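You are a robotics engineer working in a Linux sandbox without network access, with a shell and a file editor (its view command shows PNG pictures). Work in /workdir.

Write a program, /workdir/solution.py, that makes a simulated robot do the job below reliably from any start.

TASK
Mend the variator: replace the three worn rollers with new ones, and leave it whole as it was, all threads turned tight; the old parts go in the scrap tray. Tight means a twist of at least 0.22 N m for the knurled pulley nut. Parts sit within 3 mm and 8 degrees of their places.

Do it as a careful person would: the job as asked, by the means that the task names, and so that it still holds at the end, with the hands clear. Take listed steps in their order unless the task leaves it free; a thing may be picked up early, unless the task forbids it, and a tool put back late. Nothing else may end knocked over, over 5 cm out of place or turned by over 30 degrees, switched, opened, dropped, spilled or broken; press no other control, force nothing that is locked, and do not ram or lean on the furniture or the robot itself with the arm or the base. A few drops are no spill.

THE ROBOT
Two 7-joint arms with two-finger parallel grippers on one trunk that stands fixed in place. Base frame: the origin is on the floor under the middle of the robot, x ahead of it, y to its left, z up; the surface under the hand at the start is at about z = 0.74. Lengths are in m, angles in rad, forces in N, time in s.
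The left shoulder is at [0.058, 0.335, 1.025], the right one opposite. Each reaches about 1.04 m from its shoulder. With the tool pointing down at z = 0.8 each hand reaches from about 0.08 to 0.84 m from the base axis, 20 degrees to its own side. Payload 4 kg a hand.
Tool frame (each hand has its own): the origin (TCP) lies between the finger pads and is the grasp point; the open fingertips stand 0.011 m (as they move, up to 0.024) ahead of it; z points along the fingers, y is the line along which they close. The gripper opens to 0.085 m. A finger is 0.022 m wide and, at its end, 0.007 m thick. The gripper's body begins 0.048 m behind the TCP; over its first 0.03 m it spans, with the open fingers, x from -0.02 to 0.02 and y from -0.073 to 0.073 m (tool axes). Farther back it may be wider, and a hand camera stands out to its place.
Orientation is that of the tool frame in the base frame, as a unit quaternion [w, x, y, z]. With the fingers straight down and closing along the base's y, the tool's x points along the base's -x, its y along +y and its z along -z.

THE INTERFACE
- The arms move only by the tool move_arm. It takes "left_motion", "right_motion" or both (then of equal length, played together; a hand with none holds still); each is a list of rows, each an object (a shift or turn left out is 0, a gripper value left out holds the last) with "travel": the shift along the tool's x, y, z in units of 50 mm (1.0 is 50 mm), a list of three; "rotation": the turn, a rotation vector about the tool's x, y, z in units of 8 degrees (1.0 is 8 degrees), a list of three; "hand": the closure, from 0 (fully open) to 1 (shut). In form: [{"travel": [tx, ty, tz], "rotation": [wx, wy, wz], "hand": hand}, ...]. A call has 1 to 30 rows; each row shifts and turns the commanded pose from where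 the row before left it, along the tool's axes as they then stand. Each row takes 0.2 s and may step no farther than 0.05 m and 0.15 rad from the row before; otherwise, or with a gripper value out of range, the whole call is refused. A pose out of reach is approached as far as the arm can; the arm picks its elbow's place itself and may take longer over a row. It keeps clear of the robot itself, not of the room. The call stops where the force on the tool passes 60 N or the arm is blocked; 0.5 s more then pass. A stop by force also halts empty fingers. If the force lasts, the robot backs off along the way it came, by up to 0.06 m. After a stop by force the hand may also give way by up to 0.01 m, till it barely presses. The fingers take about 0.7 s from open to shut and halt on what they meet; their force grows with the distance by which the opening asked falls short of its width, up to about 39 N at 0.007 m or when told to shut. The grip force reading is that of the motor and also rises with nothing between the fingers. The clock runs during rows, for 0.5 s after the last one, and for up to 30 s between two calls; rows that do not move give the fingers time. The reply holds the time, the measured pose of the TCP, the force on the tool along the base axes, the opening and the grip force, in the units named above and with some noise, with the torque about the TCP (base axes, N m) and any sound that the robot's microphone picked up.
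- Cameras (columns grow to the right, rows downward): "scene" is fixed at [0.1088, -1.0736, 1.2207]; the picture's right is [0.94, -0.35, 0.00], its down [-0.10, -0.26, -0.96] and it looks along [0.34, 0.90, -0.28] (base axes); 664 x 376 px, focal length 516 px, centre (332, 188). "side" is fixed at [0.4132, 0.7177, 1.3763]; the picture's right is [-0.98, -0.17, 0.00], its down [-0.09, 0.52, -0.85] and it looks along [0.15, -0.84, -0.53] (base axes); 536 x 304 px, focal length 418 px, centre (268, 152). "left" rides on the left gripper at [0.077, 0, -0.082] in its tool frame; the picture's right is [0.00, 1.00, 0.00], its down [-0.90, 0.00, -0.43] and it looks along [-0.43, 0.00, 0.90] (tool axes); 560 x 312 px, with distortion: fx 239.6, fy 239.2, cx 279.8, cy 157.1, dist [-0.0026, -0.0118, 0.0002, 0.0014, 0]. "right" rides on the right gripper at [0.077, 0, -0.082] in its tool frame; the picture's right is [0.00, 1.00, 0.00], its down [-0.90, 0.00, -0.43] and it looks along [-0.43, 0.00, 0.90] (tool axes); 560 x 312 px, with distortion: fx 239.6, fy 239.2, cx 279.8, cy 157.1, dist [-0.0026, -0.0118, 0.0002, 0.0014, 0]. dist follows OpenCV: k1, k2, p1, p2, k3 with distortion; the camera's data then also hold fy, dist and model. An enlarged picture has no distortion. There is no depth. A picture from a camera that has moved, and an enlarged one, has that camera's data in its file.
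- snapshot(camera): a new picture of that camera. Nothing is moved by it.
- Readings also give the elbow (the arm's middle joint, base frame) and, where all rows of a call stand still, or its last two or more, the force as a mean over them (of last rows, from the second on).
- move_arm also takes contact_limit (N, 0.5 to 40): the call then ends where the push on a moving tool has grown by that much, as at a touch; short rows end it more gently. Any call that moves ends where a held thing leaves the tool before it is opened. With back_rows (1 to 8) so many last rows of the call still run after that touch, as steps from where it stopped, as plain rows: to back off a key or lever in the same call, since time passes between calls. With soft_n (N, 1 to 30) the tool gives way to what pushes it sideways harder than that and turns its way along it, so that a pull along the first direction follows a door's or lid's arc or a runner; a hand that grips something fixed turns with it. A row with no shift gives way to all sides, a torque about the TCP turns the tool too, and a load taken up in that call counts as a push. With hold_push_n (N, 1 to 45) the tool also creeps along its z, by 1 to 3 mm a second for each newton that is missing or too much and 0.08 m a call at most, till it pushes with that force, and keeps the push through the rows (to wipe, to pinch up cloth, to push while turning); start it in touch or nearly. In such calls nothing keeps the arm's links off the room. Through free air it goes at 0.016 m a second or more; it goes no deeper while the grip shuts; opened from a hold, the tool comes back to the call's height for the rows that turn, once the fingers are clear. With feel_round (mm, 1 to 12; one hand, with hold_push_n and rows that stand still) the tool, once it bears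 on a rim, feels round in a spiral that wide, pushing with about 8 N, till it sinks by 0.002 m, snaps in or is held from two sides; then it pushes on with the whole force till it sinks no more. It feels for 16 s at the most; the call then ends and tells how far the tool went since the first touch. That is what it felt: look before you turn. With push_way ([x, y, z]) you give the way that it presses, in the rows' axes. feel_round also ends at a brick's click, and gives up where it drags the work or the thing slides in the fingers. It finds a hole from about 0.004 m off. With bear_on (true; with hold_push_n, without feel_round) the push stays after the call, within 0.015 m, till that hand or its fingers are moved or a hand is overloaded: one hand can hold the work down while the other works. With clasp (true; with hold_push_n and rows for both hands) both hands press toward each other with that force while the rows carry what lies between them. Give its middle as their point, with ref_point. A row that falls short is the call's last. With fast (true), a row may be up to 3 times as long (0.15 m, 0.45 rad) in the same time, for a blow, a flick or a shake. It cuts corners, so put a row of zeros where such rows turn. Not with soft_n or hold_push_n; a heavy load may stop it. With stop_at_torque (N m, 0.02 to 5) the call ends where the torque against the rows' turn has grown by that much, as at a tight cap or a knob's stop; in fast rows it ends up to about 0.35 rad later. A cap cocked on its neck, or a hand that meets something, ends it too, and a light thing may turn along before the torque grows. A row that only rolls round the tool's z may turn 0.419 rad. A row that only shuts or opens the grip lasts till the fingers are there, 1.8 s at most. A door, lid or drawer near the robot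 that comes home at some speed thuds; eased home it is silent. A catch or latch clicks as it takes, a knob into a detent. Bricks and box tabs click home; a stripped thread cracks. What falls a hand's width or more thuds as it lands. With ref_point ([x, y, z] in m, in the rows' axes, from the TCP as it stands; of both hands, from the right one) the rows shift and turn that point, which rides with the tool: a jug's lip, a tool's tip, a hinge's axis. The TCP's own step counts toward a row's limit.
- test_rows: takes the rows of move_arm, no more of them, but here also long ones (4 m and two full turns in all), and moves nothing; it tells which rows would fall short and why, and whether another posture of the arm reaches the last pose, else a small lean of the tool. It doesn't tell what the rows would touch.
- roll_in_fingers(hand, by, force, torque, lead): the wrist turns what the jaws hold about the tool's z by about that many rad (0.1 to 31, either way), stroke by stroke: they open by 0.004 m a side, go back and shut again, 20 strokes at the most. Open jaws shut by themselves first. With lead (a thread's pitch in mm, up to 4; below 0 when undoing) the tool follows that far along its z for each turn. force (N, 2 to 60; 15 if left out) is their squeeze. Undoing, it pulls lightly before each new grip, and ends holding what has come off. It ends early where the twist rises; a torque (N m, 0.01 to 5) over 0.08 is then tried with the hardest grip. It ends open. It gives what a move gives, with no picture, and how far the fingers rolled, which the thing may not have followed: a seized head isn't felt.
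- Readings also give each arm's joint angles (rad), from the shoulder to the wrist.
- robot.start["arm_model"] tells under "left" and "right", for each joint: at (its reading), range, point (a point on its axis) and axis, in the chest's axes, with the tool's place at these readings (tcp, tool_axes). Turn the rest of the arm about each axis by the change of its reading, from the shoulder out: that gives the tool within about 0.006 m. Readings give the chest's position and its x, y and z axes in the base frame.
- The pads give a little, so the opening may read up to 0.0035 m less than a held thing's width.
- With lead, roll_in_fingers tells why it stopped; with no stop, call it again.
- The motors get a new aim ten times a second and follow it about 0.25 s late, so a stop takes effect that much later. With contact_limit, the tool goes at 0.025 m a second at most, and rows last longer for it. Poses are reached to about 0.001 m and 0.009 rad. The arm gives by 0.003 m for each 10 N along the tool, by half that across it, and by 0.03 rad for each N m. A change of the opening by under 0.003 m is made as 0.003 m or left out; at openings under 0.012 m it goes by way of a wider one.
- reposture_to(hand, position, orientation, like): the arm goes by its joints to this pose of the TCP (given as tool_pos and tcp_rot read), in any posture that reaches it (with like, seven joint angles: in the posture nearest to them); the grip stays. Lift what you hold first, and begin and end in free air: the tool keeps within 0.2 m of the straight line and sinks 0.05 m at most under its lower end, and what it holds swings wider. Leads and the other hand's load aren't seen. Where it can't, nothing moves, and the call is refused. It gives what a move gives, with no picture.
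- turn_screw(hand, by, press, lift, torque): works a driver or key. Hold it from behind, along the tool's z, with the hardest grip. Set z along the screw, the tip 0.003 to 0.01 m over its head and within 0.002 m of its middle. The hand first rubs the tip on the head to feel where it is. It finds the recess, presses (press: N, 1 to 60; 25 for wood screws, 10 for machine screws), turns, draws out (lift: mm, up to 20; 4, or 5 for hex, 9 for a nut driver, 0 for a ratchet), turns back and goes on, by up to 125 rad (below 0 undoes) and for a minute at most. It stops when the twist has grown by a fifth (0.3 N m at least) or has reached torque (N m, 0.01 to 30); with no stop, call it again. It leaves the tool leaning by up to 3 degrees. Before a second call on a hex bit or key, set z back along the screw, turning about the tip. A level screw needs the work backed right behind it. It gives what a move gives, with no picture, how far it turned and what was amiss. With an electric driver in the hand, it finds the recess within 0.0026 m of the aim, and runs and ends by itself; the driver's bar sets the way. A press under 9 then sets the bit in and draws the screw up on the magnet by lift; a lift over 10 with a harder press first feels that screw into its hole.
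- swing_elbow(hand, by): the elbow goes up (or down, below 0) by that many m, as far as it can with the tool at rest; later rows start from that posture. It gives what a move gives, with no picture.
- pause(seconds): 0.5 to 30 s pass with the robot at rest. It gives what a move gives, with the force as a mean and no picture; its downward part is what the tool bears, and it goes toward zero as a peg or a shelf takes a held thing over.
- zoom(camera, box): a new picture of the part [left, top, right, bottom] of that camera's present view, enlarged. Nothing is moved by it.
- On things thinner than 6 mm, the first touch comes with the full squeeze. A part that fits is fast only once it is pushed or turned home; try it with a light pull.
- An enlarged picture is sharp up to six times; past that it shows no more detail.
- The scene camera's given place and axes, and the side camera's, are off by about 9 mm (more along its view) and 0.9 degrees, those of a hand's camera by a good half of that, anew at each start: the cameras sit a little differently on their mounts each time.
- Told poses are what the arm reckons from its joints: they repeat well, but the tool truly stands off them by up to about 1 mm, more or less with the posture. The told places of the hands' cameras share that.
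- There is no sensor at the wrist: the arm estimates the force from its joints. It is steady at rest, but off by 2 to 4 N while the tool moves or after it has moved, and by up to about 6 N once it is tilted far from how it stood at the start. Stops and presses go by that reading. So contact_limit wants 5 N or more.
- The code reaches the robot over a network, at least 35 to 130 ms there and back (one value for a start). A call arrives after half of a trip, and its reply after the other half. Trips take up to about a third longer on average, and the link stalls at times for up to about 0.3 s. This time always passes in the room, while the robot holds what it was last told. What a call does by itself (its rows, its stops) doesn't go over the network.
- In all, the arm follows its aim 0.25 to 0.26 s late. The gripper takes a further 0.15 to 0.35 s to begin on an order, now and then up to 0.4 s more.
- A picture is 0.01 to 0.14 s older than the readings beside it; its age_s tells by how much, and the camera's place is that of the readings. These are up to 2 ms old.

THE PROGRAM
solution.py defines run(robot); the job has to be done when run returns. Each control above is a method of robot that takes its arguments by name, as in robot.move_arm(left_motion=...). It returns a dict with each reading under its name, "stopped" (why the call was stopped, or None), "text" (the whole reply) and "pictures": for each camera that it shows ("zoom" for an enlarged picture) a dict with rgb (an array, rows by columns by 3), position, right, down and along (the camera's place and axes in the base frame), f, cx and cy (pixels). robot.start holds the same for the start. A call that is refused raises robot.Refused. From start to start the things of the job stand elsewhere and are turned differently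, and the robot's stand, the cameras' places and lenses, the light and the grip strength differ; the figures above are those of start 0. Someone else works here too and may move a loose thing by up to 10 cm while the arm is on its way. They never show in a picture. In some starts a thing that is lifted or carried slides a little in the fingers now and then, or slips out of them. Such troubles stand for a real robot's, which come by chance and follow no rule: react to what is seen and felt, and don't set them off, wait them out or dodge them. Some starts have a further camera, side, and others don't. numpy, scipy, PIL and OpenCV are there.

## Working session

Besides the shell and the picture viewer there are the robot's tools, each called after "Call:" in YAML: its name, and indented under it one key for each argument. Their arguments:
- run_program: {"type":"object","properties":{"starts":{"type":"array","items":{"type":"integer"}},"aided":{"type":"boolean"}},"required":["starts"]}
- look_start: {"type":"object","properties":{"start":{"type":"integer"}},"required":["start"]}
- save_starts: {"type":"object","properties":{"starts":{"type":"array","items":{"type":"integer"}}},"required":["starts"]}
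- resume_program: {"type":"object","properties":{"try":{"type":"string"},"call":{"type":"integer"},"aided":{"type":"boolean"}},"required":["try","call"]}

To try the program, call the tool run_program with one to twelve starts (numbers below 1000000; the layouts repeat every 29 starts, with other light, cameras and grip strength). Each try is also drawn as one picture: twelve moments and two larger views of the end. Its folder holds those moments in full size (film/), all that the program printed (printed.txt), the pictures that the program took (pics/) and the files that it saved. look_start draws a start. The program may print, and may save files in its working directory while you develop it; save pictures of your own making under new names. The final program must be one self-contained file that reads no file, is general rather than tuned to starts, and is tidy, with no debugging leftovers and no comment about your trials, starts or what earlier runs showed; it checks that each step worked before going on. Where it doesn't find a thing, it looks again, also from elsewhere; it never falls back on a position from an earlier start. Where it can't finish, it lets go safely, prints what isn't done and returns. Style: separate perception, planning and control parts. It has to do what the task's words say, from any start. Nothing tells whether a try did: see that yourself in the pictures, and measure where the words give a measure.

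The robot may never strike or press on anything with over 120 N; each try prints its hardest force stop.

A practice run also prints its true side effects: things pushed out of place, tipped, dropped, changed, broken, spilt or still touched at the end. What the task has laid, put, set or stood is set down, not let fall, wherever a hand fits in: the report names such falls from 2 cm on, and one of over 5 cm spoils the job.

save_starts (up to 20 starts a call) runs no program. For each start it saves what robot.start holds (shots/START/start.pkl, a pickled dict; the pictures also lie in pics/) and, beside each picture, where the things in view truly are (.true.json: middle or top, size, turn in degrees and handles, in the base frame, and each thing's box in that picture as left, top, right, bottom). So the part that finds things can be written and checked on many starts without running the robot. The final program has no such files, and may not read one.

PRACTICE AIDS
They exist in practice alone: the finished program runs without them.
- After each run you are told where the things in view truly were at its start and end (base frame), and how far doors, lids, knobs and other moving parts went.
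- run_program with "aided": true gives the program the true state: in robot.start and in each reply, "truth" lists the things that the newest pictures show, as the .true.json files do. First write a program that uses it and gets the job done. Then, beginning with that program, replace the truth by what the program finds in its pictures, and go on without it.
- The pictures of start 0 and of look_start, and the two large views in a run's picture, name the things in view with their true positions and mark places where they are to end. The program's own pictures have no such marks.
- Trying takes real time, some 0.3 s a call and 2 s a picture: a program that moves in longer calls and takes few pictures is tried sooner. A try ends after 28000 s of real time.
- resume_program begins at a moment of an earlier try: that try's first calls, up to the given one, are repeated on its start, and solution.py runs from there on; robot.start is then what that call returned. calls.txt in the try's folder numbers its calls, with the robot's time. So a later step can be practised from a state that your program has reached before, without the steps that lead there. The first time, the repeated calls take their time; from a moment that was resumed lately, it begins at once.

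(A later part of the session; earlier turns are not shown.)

```bash
cd /workdir; sed -n 420,830p src/b_percep.py
```

```text
def fit_silhouette(sightings, corners, guess, spread, axes=np.eye(3), directions=DIRECTIONS):
    """Fits a convex shape to its silhouettes, given as (view, pixels). Gives the pose and the misfit in metres."""
    extents = [(pixels @ directions.T).max(0) + 0.5 for _, pixels in sightings]

    def misfit(step):
        pose = guess.nudged(step[:6], axes)
        return np.concatenate([((view.project(pose(corners)) @ directions.T).max(0) - extent) * view.pixel_size(guess.p)
                               + step[6] for (view, _), extent in zip(sightings, extents)])

    step = solve(misfit, [*spread, 0.0004], 0.003, 4)
    step = solve(misfit, [*spread, 0.0004], 0.0006, 4, start=step)
    return guess.nudged(step[:6], axes), np.sqrt(np.mean(misfit(step) ** 2))


def lying(point, yaw):
    """The pose of a roller whose axis lies level, along yaw."""
    return Pose(point, rotation(yaw * UP) @ rotation([0, np.pi / 2, 0]))


def fit_tray(view, bench_z):
    """The tray's pose if the picture shows all of it, else None."""
    for blob in blobs(ndimage.binary_closing(view.colour("tray"), iterations=2), 300):
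        middle = view.on_level(blob.mean(0), bench_z + TRAY_TOP / 2)
        if middle is None or not 0.004 < len(blob) * view.pixel_size(middle) ** 2 < 0.02:
            continue
        pose, misfit = min((fit_silhouette([(view, blob)], TRAY_SOLID.corners(-0.001),
                                           Pose.upright([*middle[:2], bench_z], yaw), [0.05, 0.05, 0, 0, 0, 1])
                            for yaw in np.arange(4) * np.pi / 4), key=lambda fit: fit[1])
        if misfit < 0.003:
            return pose
    return None


def slot_contents(views, variator):
    """What each channel of the open variator holds: a kind of roller, or None."""
    contents = []
    for angle in SLOT_ANGLES:
        back = [[SLOT_AT + ROLLER_R * np.sin(a), y, SLOT_Z + ROLLER_R * np.cos(a)]
                for a in np.linspace(-0.7, 0.7, 7) for y in np.linspace(-0.005, 0.005, 5)]
        points = (variator @ Pose.upright([0, 0, 0], angle))(back)
        seen = sum(view.read(~view.hidden, points).sum() for view in views)
        share = {kind: sum(view.read(view.colour(kind), points).sum() for view in views) / max(seen, 1)
                 for kind in ("sound roller", "new roller", "worn roller")}
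        kind = max(share, key=share.get)
        contents.append(kind if share[kind] > 0.5 else None)
    return contents


# ---- Any part: on the bench and in the fingers -----------------------------------------


def disc(radius):
    """Points spread over a level disc."""
    return np.array([share * radius * heading(a) for share in (0.3, 0.65, 1) for a in np.arange(24) * np.pi / 12])


def flat_yaws(kind):
    return np.radians(np.arange(-60, 60, 3)) if kind == "plate" else [0.0]


def leans(most, step, spacing):
    """Turns that lean z to all sides, in rings that far apart and with that spacing round each ring."""
    return [rotation(lean * heading(angle)) for lean in np.arange(0, most + 0.01, step)
            for angle in np.linspace(0, 2 * np.pi, 1 + round(2 * np.pi * np.sin(lean) / spacing), endpoint=False)]


def match_plate(views, point, reach, heights):
    """The pose of the plate, however it leans, within reach of the point and at about these heights; or None."""
    view, poses = views[0], []
    rough = [match_outline(view, PLATE_RINGS, Pose(point, lean), reach, depths=-heights)
             for lean in leans(0.95, 0.19, 0.37) if lean[:, 2] @ unit(view.camera.p - point) > 0.5]
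    for pose, _ in sorted(rough, key=lambda match: -match[1])[:10]:
        pose = fit_outline([view], PLATE_RINGS, pose, [0.01, 0.01, 0.01, 0.15, 0.15, 0])
        pose, _ = match_outline(view, PLATE_OUTLINE, pose, 0.003, flat_yaws("plate"))
        for seen_in in ([view], views):
            pose = fit_outline(seen_in, PLATE_OUTLINE, pose, [0.005, 0.005, 0.005, 0.05, 0.05, 0.05])
        poses.append(pose)
    yellow = view.colour("sound roller")
    poses = [pose for pose in poses if pose.R[:, 2] @ unit(view.camera.p - pose.p) > 0.4
             and view.read(yellow, pose(disc(0.8 * PLATE_R))).mean() < 0.03]
    pose = max(poses, key=lambda p: agreement(views, PLATE_OUTLINE, p), default=None)
    return pose if pose and agreement(views, PLATE_OUTLINE, pose) > 0.55 else None


def spot_plate(view, mask, level):
    """The pose of the plate if it lies at about that level within the mask, else None."""
    for blob in blobs(ndimage.binary_opening(view.colour("plate") & mask, iterations=3), 40):
        point = view.on_level(blob.mean(0), level)
        if point is not None and 0.002 < len(blob) * view.pixel_size(point) ** 2 < 0.025:
            pose = match_plate([view], point, 0.05, np.array([0, 0.025]))
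            if pose is not None:
                return pose
    return None


def crossing(views, points):
    """Where the cameras' sight lines through their points come nearest together, and by how much they miss."""
    across = [np.eye(3) - np.outer(*[unit(point - view.camera.p)] * 2) for view, point in zip(views, points)]
    middle = np.linalg.solve(sum(across) + 1e-3 * np.eye(3),
                             sum(a @ point for a, point in zip(across, points)) + 1e-3 * np.mean(points, 0))
    return middle, max(np.linalg.norm(a @ (point - middle)) for a, point in zip(across, points))


def match_drum(views, kind, point, reach, bench_z):
    """The pose of a roller or the nut, any way up, with its middle within reach of the point; or None."""
    outline, poses = DRUM_OUTLINES[kind], []
    (radius, _, half), centre = outline.solid.half, outline.solid.pose
    for span in (reach, 0.005):
        rough = []
        for lean in leans(np.pi / 2, 0.39, 0.39):
            matches = [match_outline(view, outline, Pose(point, lean) @ centre.inverse(), span) for view in views]
            middle, miss = crossing(views, [pose(centre.p) for pose, _ in matches])
            rough.append((sum(score for _, score in matches) - 100 * miss, Pose(middle, lean) @ centre.inverse()))
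        poses += [fit_outline(views, outline, pose, [0.004, 0.004, 0.004, 0.2, 0.2, 0.2])
                  for _, pose in sorted(rough, key=lambda match: -match[0])[:6]]
        pose = max(poses, key=lambda pose: agreement(views, outline, pose))
        point = pose(centre.p)
    standing = pose.tilt < 0.8
    if agreement(views, outline, pose) < 0.6 or drum_colour(views, Part(kind, pose)) < 0.45:
        return None
    level = (Pose([*point[:2], bench_z + half]) if standing
             else lying([*point[:2], bench_z + radius], bearing(pose.R[:, 2])))
    if abs(level.p[2] - point[2]) < 0.0035 and abs(level.tilt - pose.tilt) < 0.15:
        return fit_outline(views, outline, level @ centre.inverse(), [0.003, 0.003, 0, 0, 0, 0.1 * (not standing)])
    return pose @ centre @ Pose(R=FINGERS_DOWN if pose.R[2, 2] < 0 else None) @ centre.inverse()


def drum_colour(views, part):
    """The share of a roller's or the nut's place that has its colour."""
    places = [view.cover(part.solids, -0.001) & ~view.hidden for view in views]
    return sum(view.stuff(part.kind)[place].sum() for view, place in zip(views, places)) / (1 + np.sum(places))


def spot_drum(views, kind, points, bench_z):
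    """The pose of a roller or the nut whose middle is near one of the points, or None."""
    shares = []
    for view in views:
        blur = 0.45 * SIZE[kind] / view.pixel_size(points.mean(0))
        shares.append(view.read(cv2.GaussianBlur(view.stuff(kind).astype(np.float32), (0, 0), blur), points))
    share = np.prod(shares, axis=0) ** (1 / len(views))
    for _ in range(4):
        point = points[np.argmax(share)]
        pose = match_drum(views, kind, point, 0.011, bench_z) if share.max() > 0.25 else None
        if pose is not None:
            return pose
        share[apart(points, point) < 0.012] = 0
    return None


def locate_flat(part, views):
    """The pose of the nut or the plate if it lies level near its last place, else None."""
    outline, poses = FLAT_OUTLINES[part.kind], []
    for view in views:
        pose, _ = match_outline(view, outline, Pose.upright(part.pose.p, part.pose.yaw), 0.02, flat_yaws(part.kind))
        pose = Pose.upright(view.on_level(view.project(pose.p), part.pose.p[2]), pose.yaw)
        poses.append(fit_outline(views, outline, pose, [0.003, 0.003, 0.002, 0, 0, 0.05 * (part.kind == "plate")]))
    pose = max(poses, key=lambda p: agreement(views, outline, p))
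    return pose if agreement(views, outline, pose) > 0.7 else None


def locate(part, views, bench_z):
    """The pose of a loose part near its last place, or None."""
    pose = locate_flat(part, views) if part.kind in FLAT_KINDS else None
    if part.kind == "plate":
        return pose or match_plate(views, part.pose.p, 0.025, np.linspace(-0.024, 0.024, 5))
    return pose or match_drum(views, part.kind, part.middle, 0.018, bench_z)


def locate_again(part, view):
    """The pose of a part that should not have moved, or None if it has."""
    flat = part.kind == "plate" or part.kind == "nut" and part.pose.tilt < 0.01
    outline = (FLAT_OUTLINES if flat else DRUM_OUTLINES)[part.kind]
    start, _ = match_outline(view, outline, part.pose, 0.0025)
    turn = 0.03 * (part.kind == "plate" or part.pose.tilt > 0.5)
    pose = fit_outline([view], outline, part.pose, [0.002, 0.002, 0, 0, 0, turn], start, view.tool.R)
    return pose if agreement([view], outline, pose) > 0.5 else None


def looks_free(view, ground, point, radius):
    """Whether the disc round the point is bench, or tray, as far as it is in sight. Deep shadow tells nothing."""
    other = ~view.hidden & ~view.colour(ground) & (np.hypot(view.red, view.blue) > 0.075 + 0.1 * (view.light < -0.5))
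    return view.read(other, point + disc(radius)).sum() < 10


def turn_between(part, pose):
    return rotation_vector(pose.R @ part.pose.R.T)[2]


def locate_held(held, view):
    """The pose of a held part in the tool frame, or None. It can slide and swing only between the pads."""
    guess = view.tool @ held.pose
    if held.kind in FLAT_KINDS:
        outline, axes, poses = FLAT_OUTLINES[held.kind], view.tool.R, []
        yaws = np.linspace(-0.33, 0.33, 31) if held.kind == "plate" else [0.0]
        for swing in (0, -0.12, 0.12):
            start, _ = match_outline(view, outline, guess.nudged(np.array([0, 0, 0, 0, swing, 0]), axes), 0.008, yaws,
                                     np.linspace(-0.006, 0.006, 5))
            start = start.shifted(-axes[:, 1] * view.tool.local(start.p)[1])
            spread = [0.004, 0.0005, 0.004, 0.003, 0.03, 0.02 * (held.kind == "plate")]
            poses.append(fit_outline([view], outline, start, spread, axes=axes))
        pose = max(poses, key=lambda p: agreement([view], outline, p) - 0.3 * p.tilt)
        return view.tool.inverse() @ pose if agreement([view], outline, pose) > 0.5 else None
    pixels = silhouette(view, Part(held.kind, guess))
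    if pixels is None:
        return None
    pose, _ = fit_silhouette([(view, pixels)], ROLLER_SOLID.corners(), guess, [0.002, 0, 0.002, 0, 0, 0], view.tool.R,
                             np.array([[0.0, 1.0], [0.0, -1.0]]))
    return view.tool.inverse() @ pose


# ---- The scene: what the pictures so far have shown ------------------------------------

class Scene:
    """Where things are on the bench. Every wide view brings it up to date."""

    CELL = 0.004

    def __init__(self):
        self.bench_z = BENCH_Z
        self.variator = None
        self.fitted = list(FLAT_KINDS)
        self.channels = None
        self.tray = None
        self.leaflet = None
        self.parts = []
        self.shunned = []               # places where setting something down went wrong
        self.refuted = []               # places where a near look did not find what a wide one had
        x, y = np.meshgrid(np.arange(-0.06, 1.1, self.CELL), np.arange(-0.76, 0.76, self.CELL), indexing="ij")
        self.cells = np.stack([x, y, np.full_like(x, BENCH_Z)], -1)
        self.bare = np.zeros(x.shape, bool)
        self.seen = np.zeros(x.shape, bool)
        self.cradles = np.zeros(x.shape, bool)
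        self.to_cradles = self.distance_map(self.cradles)

    def seat(self, kind):
        """Where the plate or the nut belongs."""
        return self.variator.shifted((BOSS_TOP if kind == "plate" else NUT_SEAT) * UP)

    def slot(self, index):
        """Where a roller belongs."""
        angle = self.variator.yaw + SLOT_ANGLES[index]
        return lying(self.variator.p + SLOT_AT * heading(angle) + SLOT_Z * UP, angle + np.pi / 2)

    def outline(self):
        return [OPEN_OUTLINE, COVERED_OUTLINE, WHOLE_OUTLINE][len(self.fitted)]

    def loose(self, kind):
        return [part for part in self.parts if part.kind == kind]

    def in_tray(self, point):
        return self.tray is not None and bool((abs(self.tray.local(point)[:2]) < TRAY_HALF).all())

    def perched(self, part):
        """Whether the part lies on the variator or leans on it."""
        return part.middle[2] > self.bench_z + 0.026 and apart(part.middle, self.variator.p) < RIM_R + SIZE[part.kind]

    def variator_solids(self):
        if self.variator is None:
            return []
        rollers = [ROLLER_SOLID.at(self.slot(i)) for i in range(6)
                   if not self.fitted and (self.channels is None or self.channels[i])]
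        return placed(VARIATOR_SOLIDS, self.variator) + rollers + [
            solid for kind in self.fitted for solid in Part(kind, self.seat(kind)).solids]

    def solids(self, but=None):
        return (self.variator_solids() + (placed(TRAY_WALLS, self.tray) if self.tray else [])
                + ([self.leaflet] if self.leaflet else [])
                + [solid for part in self.parts if part is not but for solid in part.solids])

    def screens(self, part):
        """The solids that rise over a part and so can hide it."""
        return [solid for solid in self.solids(part)
                if solid is not self.leaflet and solid.corners()[:, 2].max() > part.middle[2] + 0.006]

    def distance_map(self, mask):
        """A function that gives the horizontal distance of points from the cells of the mask."""
        distance = ndimage.distance_transform_edt(~mask) * self.CELL if mask.any() else np.ones(mask.shape)

        def at(points):
            index = (np.atleast_2d(points)[:, :2] - self.cells[0, 0, :2]) / self.CELL
            return ndimage.map_coordinates(distance, index.T, order=1, mode="nearest")
        return at

    def unseen(self, point):
        """Whether some of the open bench round the point has not been in view."""
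        cells = self.cells[~self.seen & (apart(self.cells, point) < 0.055)]
        for solid in self.variator_solids()[:1] + ([self.leaflet] if self.leaflet else []):
            cells = cells[solid.gap(cells) > 0.012]
        return len(cells) * self.CELL ** 2 > 0.0006

    def note(self, view, missing):
        """Takes in a wide view. Parts that it does not know yet are looked for only if their kind is missing."""
        self.note_leaflet(view)
        self.tray = fit_tray(view, self.bench_z) or self.tray
        tall = self.variator_solids() + ([self.leaflet] if self.leaflet else [])
        open_view = ~view.hidden & ~view.cover(tall, 0.002)
        self.note_bench(view, open_view)
        pose = spot_plate(view, open_view, self.bench_z) if "plate" in missing else None
        self.add("plate", [pose] if pose else [])
        for kind in ("new roller", "worn roller", "nut"):
            self.note_drums(view, open_view, kind, kind in missing)

    def add(self, kind, poses):
        """Takes in new parts on the bench. Those that are not grey also show on the robot's grey base beside it."""
        nearest = 0.2 if kind in ("plate", "worn roller") else -0.1
        self.parts += [Part(kind, pose) for pose in poses if pose.p[0] > nearest and abs(pose.p[1]) < 0.76
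                       and not any(apart(pose.p, point) < 0.012 for point in self.refuted)]

    def note_fallen(self, views, kind):
        """Looks for a lost part on top of the variator, where it may even have fallen into its place."""
        if kind == "plate":
            pose = match_plate(views, self.variator(BOSS_TOP * UP), 0.085, np.linspace(-0.045, 0.03, 6))
        else:
            side = np.arange(-RIM_R, RIM_R, 0.0015)
            points = np.array(list(product(side, side, np.arange(0.06, 0.115 if kind == "nut" else 0.088, 0.002))))
            for view in views:
                view.hide([ROLLER_SOLID.at(self.slot(i)) for i, held in enumerate(self.channels or []) if held == kind])
            pose = spot_drum(views, kind, self.variator(points[apart(points, [0, 0]) < RIM_R]), self.bench_z)
        if pose is not None and not self.note_in_place(Part(kind, pose)):
            self.parts.append(Part(kind, pose))

    def note_in_place(self, part):
        """Notes it, and says so, if the part sits where it belongs."""
        if part.kind in FLAT_KINDS:
            offset = self.seat(part.kind).local(part.pose.p)
            there = apart(offset, [0, 0]) < 0.003 and offset[2] < 0.002 + THREAD_LENGTH * (part.kind == "nut")
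            self.fitted += [part.kind] * bool(there)
            return there
        index = min(range(6), key=lambda i: apart(part.middle, self.slot(i).p))
        offset = self.slot(index).inverse() @ part.pose
        there = np.linalg.norm(offset.p) < 0.004 and offset.tilt < 0.2
        self.channels[index] = part.kind if there else self.channels[index]
        return there

    def note_bench(self, view, open_view):
        seen = view.read(open_view, self.cells) & self.steep(view, self.cells)
        self.bare[seen] = view.read(ndimage.binary_closing(view.colour("bench"), border_value=1), self.cells[seen])
        self.cradles[seen] = view.read(view.colour("cradle"), self.cells[seen] + 0.005 * UP)
        self.cradles = ndimage.binary_opening(self.cradles, np.ones((3, 3)))
        self.to_cradles = self.distance_map(self.cradles)
        self.seen |= seen

    def note_leaflet(self, view):
        """Finds the lower edge of the leaflet beyond the variator and takes it for a slanting wall."""
        if self.leaflet is not None:
            return
        paper, bench = view.colour("paper"), view.colour("bench")
        ahead, along = np.meshgrid(np.arange(0.09, 0.4, 0.002), np.arange(-0.35, 0.35, 0.005), indexing="ij")
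        strips, best = np.stack([ahead, along, 0 * ahead], -1), 0.15
        for yaw in np.radians(np.arange(-30, 30.1, 1.5)):
            frame = Pose.upright(self.variator.p, yaw)
            length = (view.read(bench, frame(strips))[:-4] & view.read(paper, frame(strips))[4:]).sum(1) * 0.005
            length = ndimage.uniform_filter1d(length, 3)
            if length.max() > best:
                best = length.max()
                edge = Pose(frame([ahead[np.argmax(length) + 2, 0], 0, 0]),
                            frame.R @ rotation([0, np.pi / 2 - LEAFLET_SLOPE, 0]))
                self.leaflet = Solid.box([0, -0.5, 0], [0.3, 0.5, 0.33]).at(edge)

    def note_drums(self, view, open_view, kind, missing):
        """Moves, adds and drops rollers of a kind, or the nut, as far as the view shows their places."""
        mask = view.colour(kind)
        if kind == "worn roller":
            tray = [TRAY_SOLID.at(self.tray)] if self.tray else []
            others = self.variator_solids()[1:] + [s for part in self.parts if part.kind != kind for s in part.solids]
            mask = mask | view.colour("core") & ~view.cover(tray) | view.colour("scrap") & view.cover(tray, -0.006)
            free = ~view.cover(others, 0.003) & ~ndimage.binary_dilation(view.colour("foot"), iterations=2)
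            mask = ndimage.binary_fill_holes(mask & free) & free
        found = [point for blob in blobs(ndimage.binary_fill_holes(ndimage.binary_opening(mask)), 12)
                 for point in self.drums_in(view, blob, kind)]
        for part in self.loose(kind):
            distances = [apart(point, part.middle) for point in found]
            in_view = view.read(open_view, part.points).all() and self.steep(view, part.middle)
            if distances and min(distances) < 0.016:
                point = found.pop(int(np.argmin(distances)))
                if min(distances) > 0.006 and in_view:
                    part.pose = part.pose.shifted(point - part.middle)
            elif in_view:
                self.parts.remove(part)
                missing = True
        if missing:
            self.add(kind, [Pose(point - PART_SOLIDS[kind][0].pose.p) for point in found if self.steep(view, point)])

    @staticmethod
    def steep(view, points):
        """Whether the camera looks down on the points steeply enough to place them."""
        sight = points - view.camera.p
        return apart(sight, [0, 0]) < -1.3 * sight[..., 2]

    def drums_in(self, view, blob, kind):
        """The middles of the rollers, or of the nut, that a patch of their colour can be."""
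        level = self.bench_z + (NUT_TOP / 2 if kind == "nut" else ROLLER_R)
        point = view.on_level(blob.mean(0), level)
        if point is None or apart(view.on_level(blob.mean(0), self.bench_z + SLOT_Z), self.variator.p) < RIM_R:
            return []
        scale = view.pixel_size(point)
        area = len(blob) * scale ** 3 / np.linalg.norm(point - view.camera.p) * view.f
        printed = self.leaflet is not None and self.leaflet.gap([point])[0] < 0
        along, across = np.linalg.svd(blob - blob.mean(0), full_matrices=False)[2]
        if printed or not 1.2e-4 < area < 1.8e-3 or np.ptp(blob @ along) * scale > 0.08 \
                or np.std(blob @ across) * scale < 0.0026:
            return []
        if kind == "nut":
            return [point] * int(area > 2.5e-4)
        if kind == "worn roller" and not self.in_tray(point):
            ring = point + 0.026 * np.array([heading(a) for a in np.arange(24) * np.pi / 12])
            if sum(view.read(view.colour(name), ring).mean() for name in ("bench", "tray", "cradle", "foot")) < 0.5:
                return []
        pieces = np.array_split(blob[np.argsort(blob @ along)], max(1, round(area / 4.9e-4)))
        return [view.on_level(piece.mean(0), level) for piece in pieces]
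```

```bash
cd /workdir; cat src/c_plan.py; cat src/d_control.py
```

```text
# ======================================================================================
# Planning: poses within reach and clear of everything, and the ways between them
# ======================================================================================

MOST_STRETCH = 0.726        # from the shoulder to the wrist
TWIST_MARGIN = 0.8          # kept from the ends of the last joint
ROW_TURN = 0.13
HOVER = 0.045               # how far the tool stands back from a grasp to look at it
SIGHT = np.array([-np.sin(0.26), 0, np.cos(0.26)])      # from a hand's camera past its fingers, in tool axes
TILTS = np.radians([0, 8, 16, 24, 32, 42])
ENDS_HOLD = np.array([0.0, 1.0, 0.0])                   # the axis of a roller held by its ends, in tool axes
PLAYS = (0.012, 0.007)                                  # how much wider than a roller the fingers may come in
INWARD = 0.003                                          # how far the fingers keep off a channel's middle
TIP_ABOVE = {"nut": 0.003, "plate": 0.005}              # the fingertips over the underside of a gripped part


@dataclass
class Grasp:
    """Where the tool closes, how wide it comes in, the width that it closes on, and what speaks against it."""
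    tool: Pose
    opening: float
    width: float
    cost: float = 0.0
    leeway: float = 0.005       # how far the width may turn out different

    @property
    def hover(self):
        return self.tool.shifted(-HOVER * self.tool.R[:, 2])


def flat_grasp(part, yaw):
    """Takes the nut, or the plate by its hub, from above."""
    width = WIDTH[part.kind]
    grip = Pose((TIP_ABOVE[part.kind] + fingertip(width)) * UP, attitude(yaw - part.pose.yaw))
    return Grasp(part.pose @ grip, width + 0.013, width)


def round_axis(axis, hold, spins):
    """Tool attitudes that put hold (in tool axes) along axis. A spin of zero gives the most upright one."""
    def frame(first, second):
        second = unit(second - first * (first @ second))
        return np.stack([first, second, np.cross(first, second)], 1)

    upright = frame(axis, np.array([1e-6, 0, -1])) @ frame(hold, UP).T
    return [rotation(axis * spin) @ upright for spin in spins]


def roller_grasp(centre, matrix, width, play, offset=0.0, past=0.001):
    """Takes a roller that lies offset along the tool's x, with the fingertips that far past its middle."""
    tool = Pose(centre - matrix @ [offset, 0, fingertip(width) - past], matrix)
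    return Grasp(tool, width + play, width, 80 * (0.004 - past) + 20 * abs(offset))


def stations(tool):
    """A pose as six numbers that can be blended: place, tilt and yaw."""
    tilt, yaw = tilt_and_yaw(tool.R)
    return np.array([*tool.p, *tilt[:2], yaw])


def blend(start, end, step):
    """The poses of the rows from one station to another."""
    change = end - start
    count = max(np.linalg.norm(change[:3]) / step, (np.linalg.norm(change[3:5]) + abs(change[5])) / ROW_TURN)
    return [Pose(s[:3], rotation([*s[3:5], 0]) @ attitude(s[5]))
            for s in np.linspace(start, end, int(count) + 2)[1:]]


def line(start, goal, step):
    """The poses of the rows straight to a goal, turning the short way."""
    start, end = stations(start), stations(goal)
    end[5] = start[5] + wrapped(end[5] - start[5])
    return blend(start, end, step)


class Reach:
    """What one arm can reach with its elbow up."""

    def __init__(self, model, chest):
        self.shoulder, elbow, wrist, tcp = chest([*(model["point"][i] for i in (1, 3, 5)), model["tcp"]])
        self.upper, self.fore, self.hand = np.linalg.norm([elbow - self.shoulder, wrist - elbow, tcp - wrist], axis=1)

    def azimuth(self, point):
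        return bearing(point - self.shoulder)

    def to_wrist(self, tool):
        return tool([0, 0, -self.hand]) - self.shoulder

    def limbs(self, tool):
        """The directions of the upper arm and the forearm."""
        wrist = self.to_wrist(tool)
        length, way = np.linalg.norm(wrist), unit(wrist)
        along = (self.upper ** 2 - self.fore ** 2 + length ** 2) / (2 * length)
        elbow = along * way + np.sqrt(max(self.upper ** 2 - along ** 2, 1e-6)) * unit(UP - way * way[2])
        return unit(elbow), unit(wrist - elbow)

    def twist(self, tool):
        """The roll of the last joint, from 0 to 2 pi between its ends."""
        return bearing(-self.limbs(tool)[1] @ tool.R) % (2 * np.pi)

    def allows(self, tool):
        if not 0.3 < np.linalg.norm(self.to_wrist(tool)) < MOST_STRETCH:
            return False
        upper, fore = self.limbs(tool)
        bend = np.cross(fore, tool.R[:, 2])
        return (fore @ tool.R[:, 2] > -0.35 and bend @ unit(np.cross(upper, fore)) > 0.2
                and abs(self.twist(tool) - np.pi) < np.pi - TWIST_MARGIN)

    def tilted(self, tool, angle, aside=0.0):
        """The tool turned about its TCP to point away from the shoulder, or that far aside from there."""
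        return Pose(tool.p, rotation(angle * heading(self.azimuth(tool.p) + aside - np.pi / 2)) @ tool.R)

    def raised(self, tool, height):
        """The tool lifted to the height, and tilted as far as it takes to stay in reach."""
        tool = Pose([*tool.p[:2], max(height, tool.p[2])], tool.R)
        for _ in range(30):
            if np.linalg.norm(self.to_wrist(tool)) < MOST_STRETCH + 0.002:
                break
            tool = self.tilted(tool, 0.02)
        return tool

    def facing(self, point, twist=np.pi):
        """The yaw that gives a hanging tool this twist at the point."""
        return self.azimuth(point) + twist


class Planner:
    """Chooses poses and routes for one arm in the scene."""

    def __init__(self, scene, reach, eye):
        self.scene, self.reach, self.eye = scene, reach, eye

    def gap(self, points, but=None):
        """How near the points come to anything that stands on the bench."""
        scene = self.scene
        over_cradles = np.hypot(scene.to_cradles(points), np.maximum(points[:, 2] - scene.bench_z - CRADLE_TOP, 0))
        gaps = [0.05, over_cradles.min()]
        for solid in scene.solids(but) + ROBOT_SOLIDS:
            near = points[(abs(points - solid.pose.p) < np.linalg.norm(solid.half) + 0.05).all(1)]
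            gaps.append(solid.gap(near).min(initial=1.0))
        return min(gaps)

    def room(self, poses, opening, held=None, but=None, over_bench=0.0):
        """How near the hand and its load come to anything. The bench counts as that much higher, more for the body."""
        shape = hand_points(round(opening, 3))
        shape = np.vstack([shape, held.points]) if held else shape
        points = np.vstack([pose(shape) for pose in poses])
        lowest = (points[:, 2] - np.tile(0.008 * (shape[:, 2] < -0.02), len(poses))).min()
        return min(self.gap(points, but), lowest - self.scene.bench_z - over_bench)

    def route(self, tool, twist, goal, opening, held, step):
        """The rows' poses up, across and down to the goal, as low as is safe."""
        swing = self.reach.twist(goal) - twist + wrapped(self.reach.azimuth(goal.p) - self.reach.azimuth(tool.p))
        at_ends = min(0.006, self.room([tool, goal], opening, held) - 0.001)
        for height in self.scene.bench_z + np.arange(0.05, 0.33, 0.015):
            corners = [stations(p) for p in (tool, self.reach.raised(tool, height), self.reach.raised(goal, height), goal)]
            for before, corner, turn in zip(corners, corners[1:], (0, swing, 0)):
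                corner[5] = before[5] + turn + wrapped(corner[5] - before[5] - turn)
            legs = list(zip(corners, corners[1:]))
            if (self.room(blend(*legs[1], 0.015), opening, held, over_bench=0.022) > 0.011
                    and self.room(blend(*legs[0], 0.015) + blend(*legs[2], 0.015), opening, held) > at_ends):
                rows = [blend(*leg, step) for leg in legs if abs(leg[1] - leg[0]).max() > 1e-4]
                return [pose for leg in rows for pose in leg + leg[-1:]]
        raise Trouble("there is no clear way for the hand")

    # ---- Where to look from

    def viewpoints(self, point, distance, twists, opening, held=None, tilts=TILTS, depth=0.035, aside=0.0):
        """For each twist in turn, the least tilted pose from which the camera sees to that depth round the point."""
        for twist in twists:
            for tilt in tilts:
                matrix = self.reach.tilted(Pose(point, attitude(self.reach.facing(point, twist))), tilt, aside).R
                tool = Pose(point - matrix @ (self.eye.mount.p + distance * SIGHT), matrix)
                ray = point + np.outer(np.linspace(depth, distance, 20), -matrix @ SIGHT)
                if (self.reach.allows(tool) and self.room([tool], opening, held, over_bench=0.025) > 0.02
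                        and self.gap(ray) > 0.012):
                    yield tool
                    break

    def viewpoint(self, point, distance, twist, opening, held=None, depth=0.035, unlike=None):
        """The pose that sees the point with the twist nearest to the given one, and unlike another pose; or None."""
        twists = sorted(np.linspace(1, 2 * np.pi - 1, 11), key=lambda t: abs(t - twist))
        return next((pose for aside in (0, 0.8, -0.8, 1.6, -1.6)
                     for pose in self.viewpoints(point, distance, twists, opening, held, TILTS, depth, aside)
                     if unlike is None or np.linalg.norm((pose.R - unlike.R) @ SIGHT) > 0.25), None)

    # ---- Where to grip

    def slot_grasp(self, slot):
        """Holds a roller in its channel, a little inward, where the fingers clear the posts."""
        outward = unit((slot.p - self.scene.variator.p) * [1, 1, 0])
        for lean in np.radians([0, 2, 4, 6, 8]):
            grasps = [roller_grasp(slot.p, matrix, 2 * ROLLER_HALF, 0.005, INWARD * np.sign(matrix[:, 0] @ outward))
                      for sign in (1, -1) for matrix in round_axis(sign * slot.R[:, 2], ENDS_HOLD, (lean, -lean))]
            grasps = [grasp for grasp in grasps if self.reach.allows(grasp.tool) and self.reach.allows(grasp.hover)]
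            if grasps:
                return min(grasps, key=lambda grasp: abs(self.reach.twist(grasp.tool) - np.pi))
        raise Trouble("a channel is out of reach")

    def best_grasp(self, part, grasps, least_room):
        """The grasp that is upright and has room, if there is one."""
        best, lowest = None, np.inf
        for grasp in sorted(grasps, key=lambda grasp: grasp.tool.tilt + grasp.cost):
            cost = grasp.tool.tilt + grasp.cost
            if (cost < lowest and grasp.tool.R[2, 2] < -0.65
                    and self.reach.allows(grasp.tool) and self.reach.allows(grasp.hover)):
                room = self.room(line(grasp.hover, grasp.tool, 0.016), grasp.opening, but=part)
                cost += 60 * max(0.0, 0.008 - room) + 0.05 * abs(self.reach.twist(grasp.tool) - np.pi)
                if room > least_room and cost < lowest:
                    best, lowest = grasp, cost
        return best

    def ends_grasp(self, roller, offset=0.0):
        """Takes a lying roller by its ends, as it must be held to go into a channel."""
        grasps = [roller_grasp(roller.pose.p, matrix, 2 * ROLLER_HALF, play, offset)
                  for sign, play in product((1, -1), PLAYS)
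                  for matrix in round_axis(sign * roller.pose.R[:, 2], ENDS_HOLD, np.radians(np.arange(-35, 36, 5)))]
        return self.best_grasp(roller, grasps, 0.003)

    def side_grasp(self, part, slants):
        """Takes a roller or the nut by its round side. With no slant, the fingers come in square to its axis."""
        width = 2 * part.solids[0].half[0]
        grasps = [roller_grasp(part.middle, matrix, width, play, past=past)
                  for sign, slant in product((1, -1), np.radians(slants))
                  for matrix in round_axis(sign * part.pose.R[:, 2], rotation([0, -slant, 0])[:, 0],
                                           np.radians(np.arange(0, 360, 10))) if matrix[2, 2] < 0
                  for play, past in product(PLAYS, (0.004, 0.001, -0.002)) if past > -0.0035 * abs(np.sin(slant))]
        return self.best_grasp(part, grasps, 0.001)

    def pinch(self, roller):
        """Takes a wedged roller from above by whatever sticks out. It turns as the fingers shut."""
        grasps, width = [], 2 * ROLLER_R
        for yaw, tilt in product(np.arange(36) * np.pi / 18, TILTS[:4]):
            matrix = self.reach.tilted(Pose(roller.middle, attitude(yaw)), tilt).R
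            play = np.ptp(roller.points @ matrix[:, 1]) - width + 0.003
            grasps += [replace(roller_grasp(roller.middle, matrix, width, play, offset, past), leeway=0.007)
                       for offset, past in product(np.linspace(-0.008, 0.008, 7), (0.003, 0.0))]
        return self.best_grasp(roller, grasps, 0.0)

    def top_grasp(self, part, pitch=0.0):
        """Takes the nut, or the plate by its hub, along its axis or pitched from it."""
        tips = Pose(fingertip(WIDTH[part.kind]) * UP)
        lean = tips @ Pose(-0.011 * np.sin(abs(pitch)) * UP, rotation([0, pitch, 0])) @ tips.inverse()
        grasps = [flat_grasp(part, yaw) for yaw in np.arange(24) * np.pi / 12]
        return self.best_grasp(part, [replace(grasp, tool=grasp.tool @ lean) for grasp in grasps], 0.001)

    def any_grasp(self, part):
        """An upright grasp that lifts the part at all; if there is one, such that it can be laid down properly."""
        if part.kind in FLAT_KINDS:
            grasps = [self.top_grasp(part, pitch) for pitch in np.linspace(-0.45, 0.45, 7)]
            grasps += [self.side_grasp(part, (-40, 40))] if part.kind == "nut" and part.pose.tilt > 0.7 else []
        else:
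            grasps = [self.ends_grasp(part), self.side_grasp(part, range(-45, 46, 15))]
            if part.kind == "worn roller" or not any(grasps):
                grasps.append(self.side_grasp(part, (-90, -75, -60, 60, 75)))
            if not any(grasps):
                grasps.append(self.pinch(part))
        return min(filter(None, grasps), key=lambda grasp: grasp.tool.tilt, default=None)

    # ---- Where to put down

    def resting(self, held, point, tool, opening):
        """Tool poses that rest the held part on the point, the most upright and least turned first."""
        if held.kind in FLAT_KINDS:
            flat = rotation((tool @ held.pose).yaw * UP) @ held.pose.R.T
            tilt = tilt_and_yaw(flat)[0]
            matrices = [rotation(turn * UP) @ rotation(-tilt * share) @ flat for turn in np.arange(12) * np.pi / 6
                        for share in ((0, 0.3, 0.6) if held.pose.tilt > 0.3 else (0,))]
        else:
            matrices = [matrix for yaw in np.arange(16) * np.pi / 8
                        for matrix in round_axis(heading(yaw), held.pose.R[:, 2], np.radians(np.arange(-28, 29, 7)))]
            if abs(held.pose.R[2, 2]) > 0.2:
                matrices += [self.reach.tilted(Pose(point, attitude(yaw)), tilt).R
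                             for yaw, tilt in product(np.arange(12) * np.pi / 6, TILTS[:5:2])]
        shape = np.vstack([held.points, *(pad.corners(0.001) for pad in finger_solids(opening)[1::6])])
        poses = [Pose([*(point - matrix @ held.middle)[:2], point[2] - (shape @ matrix[2]).min()], matrix)
                 for matrix in matrices if matrix[2, 2] < -0.6]
        poses = [pose for pose in poses if self.reach.allows(pose) and self.reach.allows(pose.shifted(0.03 * UP))]
        weight = {"nut": 1.5, "plate": 1.5, "new roller": -1.5, "worn roller": -0.3}[held.kind]
        return sorted(poses, key=lambda pose: pose.tilt + 0.04 * abs(self.reach.twist(pose) - self.reach.twist(tool))
                      + 0.06 * abs(self.reach.twist(pose) - np.pi) + weight * (pose @ held.pose).tilt)

    def free_spot(self, held, tool, opening, taker):
        """The tool pose that sets the held part down on bare bench, where the taker's arm can pick it up."""
        scene = self.scene
        radius = PLATE_R if held.kind == "plate" else NUT_R
        points = scene.cells[::4, ::4].reshape(-1, 3) * [1, 1, 0] + scene.bench_z * UP
        free = scene.distance_map(~scene.bare)(points) - radius
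        points, free = points[free > 0.012], free[free > 0.012]
        for solid in scene.solids():
            free = np.minimum(free, solid.gap(points + 0.01 * UP) - radius - 0.015)
        for point in scene.shunned:
            free = np.minimum(free, apart(points, point) - radius - 0.02)
        stretch = apart(points, taker.shoulder)
        cost = (apart(points, scene.variator.p) + 0.3 * apart(points, tool.p) + 6 * np.maximum(0.045 - free, 0)
                + 3 * np.maximum(abs(stretch - 0.56) - 0.08, 0))
        for index in np.argsort(cost)[:400]:
            if free[index] > 0 and abs(stretch[index] - 0.55) < 0.14:
                for pose in self.resting(held, points[index], tool, opening)[:12]:
                    if self.room([pose], opening, over_bench=-0.002) > 0.002:
                        return pose
        raise Trouble(f"there is no free spot for the {held.kind}")

    def tray_spot(self, held, tool, opening):
        """The tool pose that lays the held roller in the tray, clear of its walls and of the others."""
        tray, best, lowest = self.scene.tray, None, np.inf
        for x, y in product(np.linspace(-0.042, 0.042, 7), np.linspace(-0.02, 0.02, 3)):
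            point = tray([x, y, TRAY_FLOOR])
            for pose in self.resting(held, point, tool, opening)[:8]:
                if pose.tilt < lowest:
                    room = self.room(line(pose.shifted(0.03 * UP), pose, 0.016), opening, held)
                    cost = (pose.tilt + 150 * max(0.0, 0.004 - room) + 0.5 * apart(point, tool.p)
                            + sum(apart(point, place) < 0.02 for place in self.scene.shunned))
                    if room > 0.001 and cost < lowest:
                        best, lowest = pose, cost
        if best is None:
            raise Trouble("the tray is out of reach")
        return best
# ======================================================================================
# Control: moving, gripping and looking with one hand
# ======================================================================================

BRISK, LADEN, CAREFUL, CREEP = 0.04, 0.025, 0.008, 0.0015       # lengths of a row
TOUCH = 7.0
USUAL_POSTURE = [0.0, 0.35, -0.4, 1.45, 0.15, 1.45]              # all joints but the last


def row(shift=(0, 0, 0), turn=(0, 0, 0)):
    """A row for move_arm, from metres and radians in tool axes."""
    return {"travel": np.divide(shift, 0.05).tolist(), "rotation": np.divide(turn, np.radians(8)).tolist()}


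class Hand:
    """One arm with its gripper and its camera. held is the part in the fingers, placed in the tool frame."""

    def __init__(self, robot, side, scene):
        self.robot, self.side, self.readings = robot, side, robot.start
        model = robot.start["arm_model"][side]
        self.roll_sense = np.sign(np.dot(model["axis"][6], model["tool_axes"][2]))
        self.eye = Eye(robot.start["pictures"][side], self.told)
        self.reach = Reach(model, Pose(robot.start["chest position"], np.array(robot.start["chest axes"]).T))
        self.plan = Planner(scene, self.reach, self.eye)
        self.held = None
        self.least_width = 0.0          # fingers that shut further than this have lost their load
        self.lost_at = None

    @property
    def told(self):
        w, x, y, z = self.readings[self.side + "_tcp_rot"]
        return Pose(self.readings[self.side + "_tool_pos"], Rotation.from_quat([x, y, z, w]).as_matrix())

    @property
    def tool(self):
        return self.told @ self.eye.fingers

    @property
    def opening(self):
        return self.readings[self.side + "_grip_width"]

    @property
    def joints(self):
        return self.readings[self.side + "_joint angles"]

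    @property
    def twist(self):
        return np.pi - self.roll_sense * self.joints[6]

    def send(self, rows, **options):
        """One call to the arm. Gives the reason if it was stopped."""
        self.readings = self.robot.move_arm(**{self.side + "_motion": rows}, **options)
        stopped = self.readings["stopped"]
        if self.held and stopped:
            self.readings = self.robot.pause(seconds=0.5)
        if self.held and self.opening < self.least_width:
            kind, self.lost_at = self.held.kind, self.tool.p
            self.open(WIDTH[kind] + 0.005)
            raise Trouble(f"the {kind} slipped out of the fingers")
        return stopped

    def play(self, poses, **options):
        """Runs through the poses. Tells whether a touch that was asked for ended the move."""
        for first in range(0, len(poses), 30):
            chunk = poses[first:first + 30]
            for _ in range(2):
                told = [self.told] + [pose @ self.eye.fingers.inverse() for pose in chunk]
                steps = [before.inverse() @ pose for before, pose in zip(told, told[1:])]
                stopped = self.send([row(step.p, rotation_vector(step.R)) for step in steps], **options)
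                miss = self.tool.inverse() @ chunk[-1]
                if "contact_limit" in options and (stopped or np.linalg.norm(miss.p) > 0.005):
                    return True
                there = np.linalg.norm(miss.p) < 0.005 and np.linalg.norm(rotation_vector(miss.R)) < 0.02
                if stopped or there or np.linalg.norm(miss.p) > 0.02:
                    break
                chunk = line(self.tool, chunk[-1], CAREFUL)
            if stopped or not there:
                raise Trouble(f"the {self.side} arm did not get there ({stopped or 'out of reach'})")
        return False

    def travel(self, goal):
        """Goes to the goal over everything that is in the way."""
        self.play(self.plan.route(self.tool, self.twist, goal, self.opening, self.held, LADEN if self.held else BRISK))

    def straighten(self):
        """Brings the arm into its usual posture, with the elbow up, if it has left it."""
        if abs(self.joints[0]) > 1.6 or abs(self.twist - self.reach.twist(self.tool)) > 0.5:
            self.slide(self.reach.raised(self.tool, BENCH_Z + 0.28), BRISK)
            self.readings = self.robot.reposture_to(
                hand=self.side, position=self.told.p.tolist(), orientation=self.readings[self.side + "_tcp_rot"],
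                like=[*USUAL_POSTURE, self.joints[6]])

    def slide(self, goal, step=CAREFUL):
        self.play(line(self.tool, goal, step) + [goal])

    def back_off(self, distance=HOVER):
        self.slide(self.tool.shifted(-distance * self.tool.R[:, 2]))

    def arrive(self, goal, within=0.0005):
        """Comes down on the goal exactly. The joints stick, so a correction takes a new run-up."""
        behind = goal.shifted(-0.006 * goal.R[:, 2])
        for _ in range(2):
            self.play(line(self.tool, behind, CAREFUL) + [behind] + line(behind, goal, 0.003))
            if np.linalg.norm(goal.local(self.tool.p)[:2]) < within:
                break

    def touch(self, goal, step=CREEP):
        """Creeps toward the goal till it is there or bears on something. A first stop is tried once more."""
        way = unit(goal.p - self.tool.p)
        for _ in range(4):
            before = self.tool
            rest = before.shifted(way * ((goal.p - before.p) @ way))
            if not self.play(line(before, rest, step), contact_limit=TOUCH):
                return False
            if np.linalg.norm(self.tool.p - before.p) < 0.001:
                break
        return True

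    def feel_in(self):
        """Presses the held part on the edge that it has landed on, and circles till it sinks."""
        self.send([row()] * 3, hold_push_n=8, feel_round=4)

    def pull(self):
        """Pulls lightly and steadily on the held part. Tells whether it gives."""
        before = self.tool
        self.send([row()] * 8, hold_push_n=6, push_way=[0, 0, -1])
        return before.local(self.tool.p)[2] < -0.004

    def press_and_turn(self, angle):
        self.send([row(turn=np.sign(angle) * 0.01 * UP)] * round(abs(angle) / 0.01), hold_push_n=6, soft_n=5)

    def open(self, opening):
        self.held = None
        if abs(opening - self.opening) > 0.001:
            self.send([{"hand": max(0.0, 1 - opening / FULL_OPENING)}, {}])

    def let_go(self):
        """Lowers the held part onto whatever is below, and leaves it there."""
        self.touch(Pose([*self.tool.p[:2], BENCH_Z], self.tool.R), 0.004)
        self.open(self.opening + 0.009)
        self.back_off()

    def close_in(self, grasp, part):
        """Goes down round the part and grips it."""
        self.arrive(grasp.tool @ Pose(-0.025 * UP))
        self.touch(grasp.tool, 0.003)
        if np.linalg.norm(self.tool.p - grasp.tool.p) > 0.003:
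            raise Trouble(f"the fingers met something over the {part.kind}")
        self.grip(part, grasp)

    def grip(self, part, grasp):
        """Shuts the fingers on the part, which must have the grasp's width."""
        self.send([{"hand": 1.0}, {}, {}])
        if abs(self.opening - grasp.width) > grasp.leeway:
            self.open(max(grasp.opening, self.opening + 0.004))
            raise Trouble(f"the fingers missed the {part.kind}")
        self.held = Part(part.kind, self.tool.inverse() @ part.pose)
        self.least_width = 0.7 * min(self.opening, WIDTH[part.kind])

    def spin(self, angle, torque):
        """Turns the nut on its thread with the fingers. Gives the reason if it ended early."""
        self.readings = self.robot.roll_in_fingers(hand=self.side, by=angle, force=25, torque=torque,
                                                   lead=float(np.sign(angle) * THREAD_PITCH * 1000))
        return self.readings["stopped"] or ""

    def look(self, point=None, radius=None, at_load=False):
        """A view of everything, or an enlarged one of the ball round a point."""
        box = [0, 0, *self.eye.size.tolist()] if point is None else self.eye.box_round(self.tool, point, radius)
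        self.readings = {**self.readings, **self.robot.zoom(camera=self.side, box=box)}
        view = View(self.readings["pictures"]["zoom"], self.eye, self.told.p, self.opening)
        if self.held and not at_load:
            view.hide(placed(self.held.solids, view.tool), 0.004)
        return view
```

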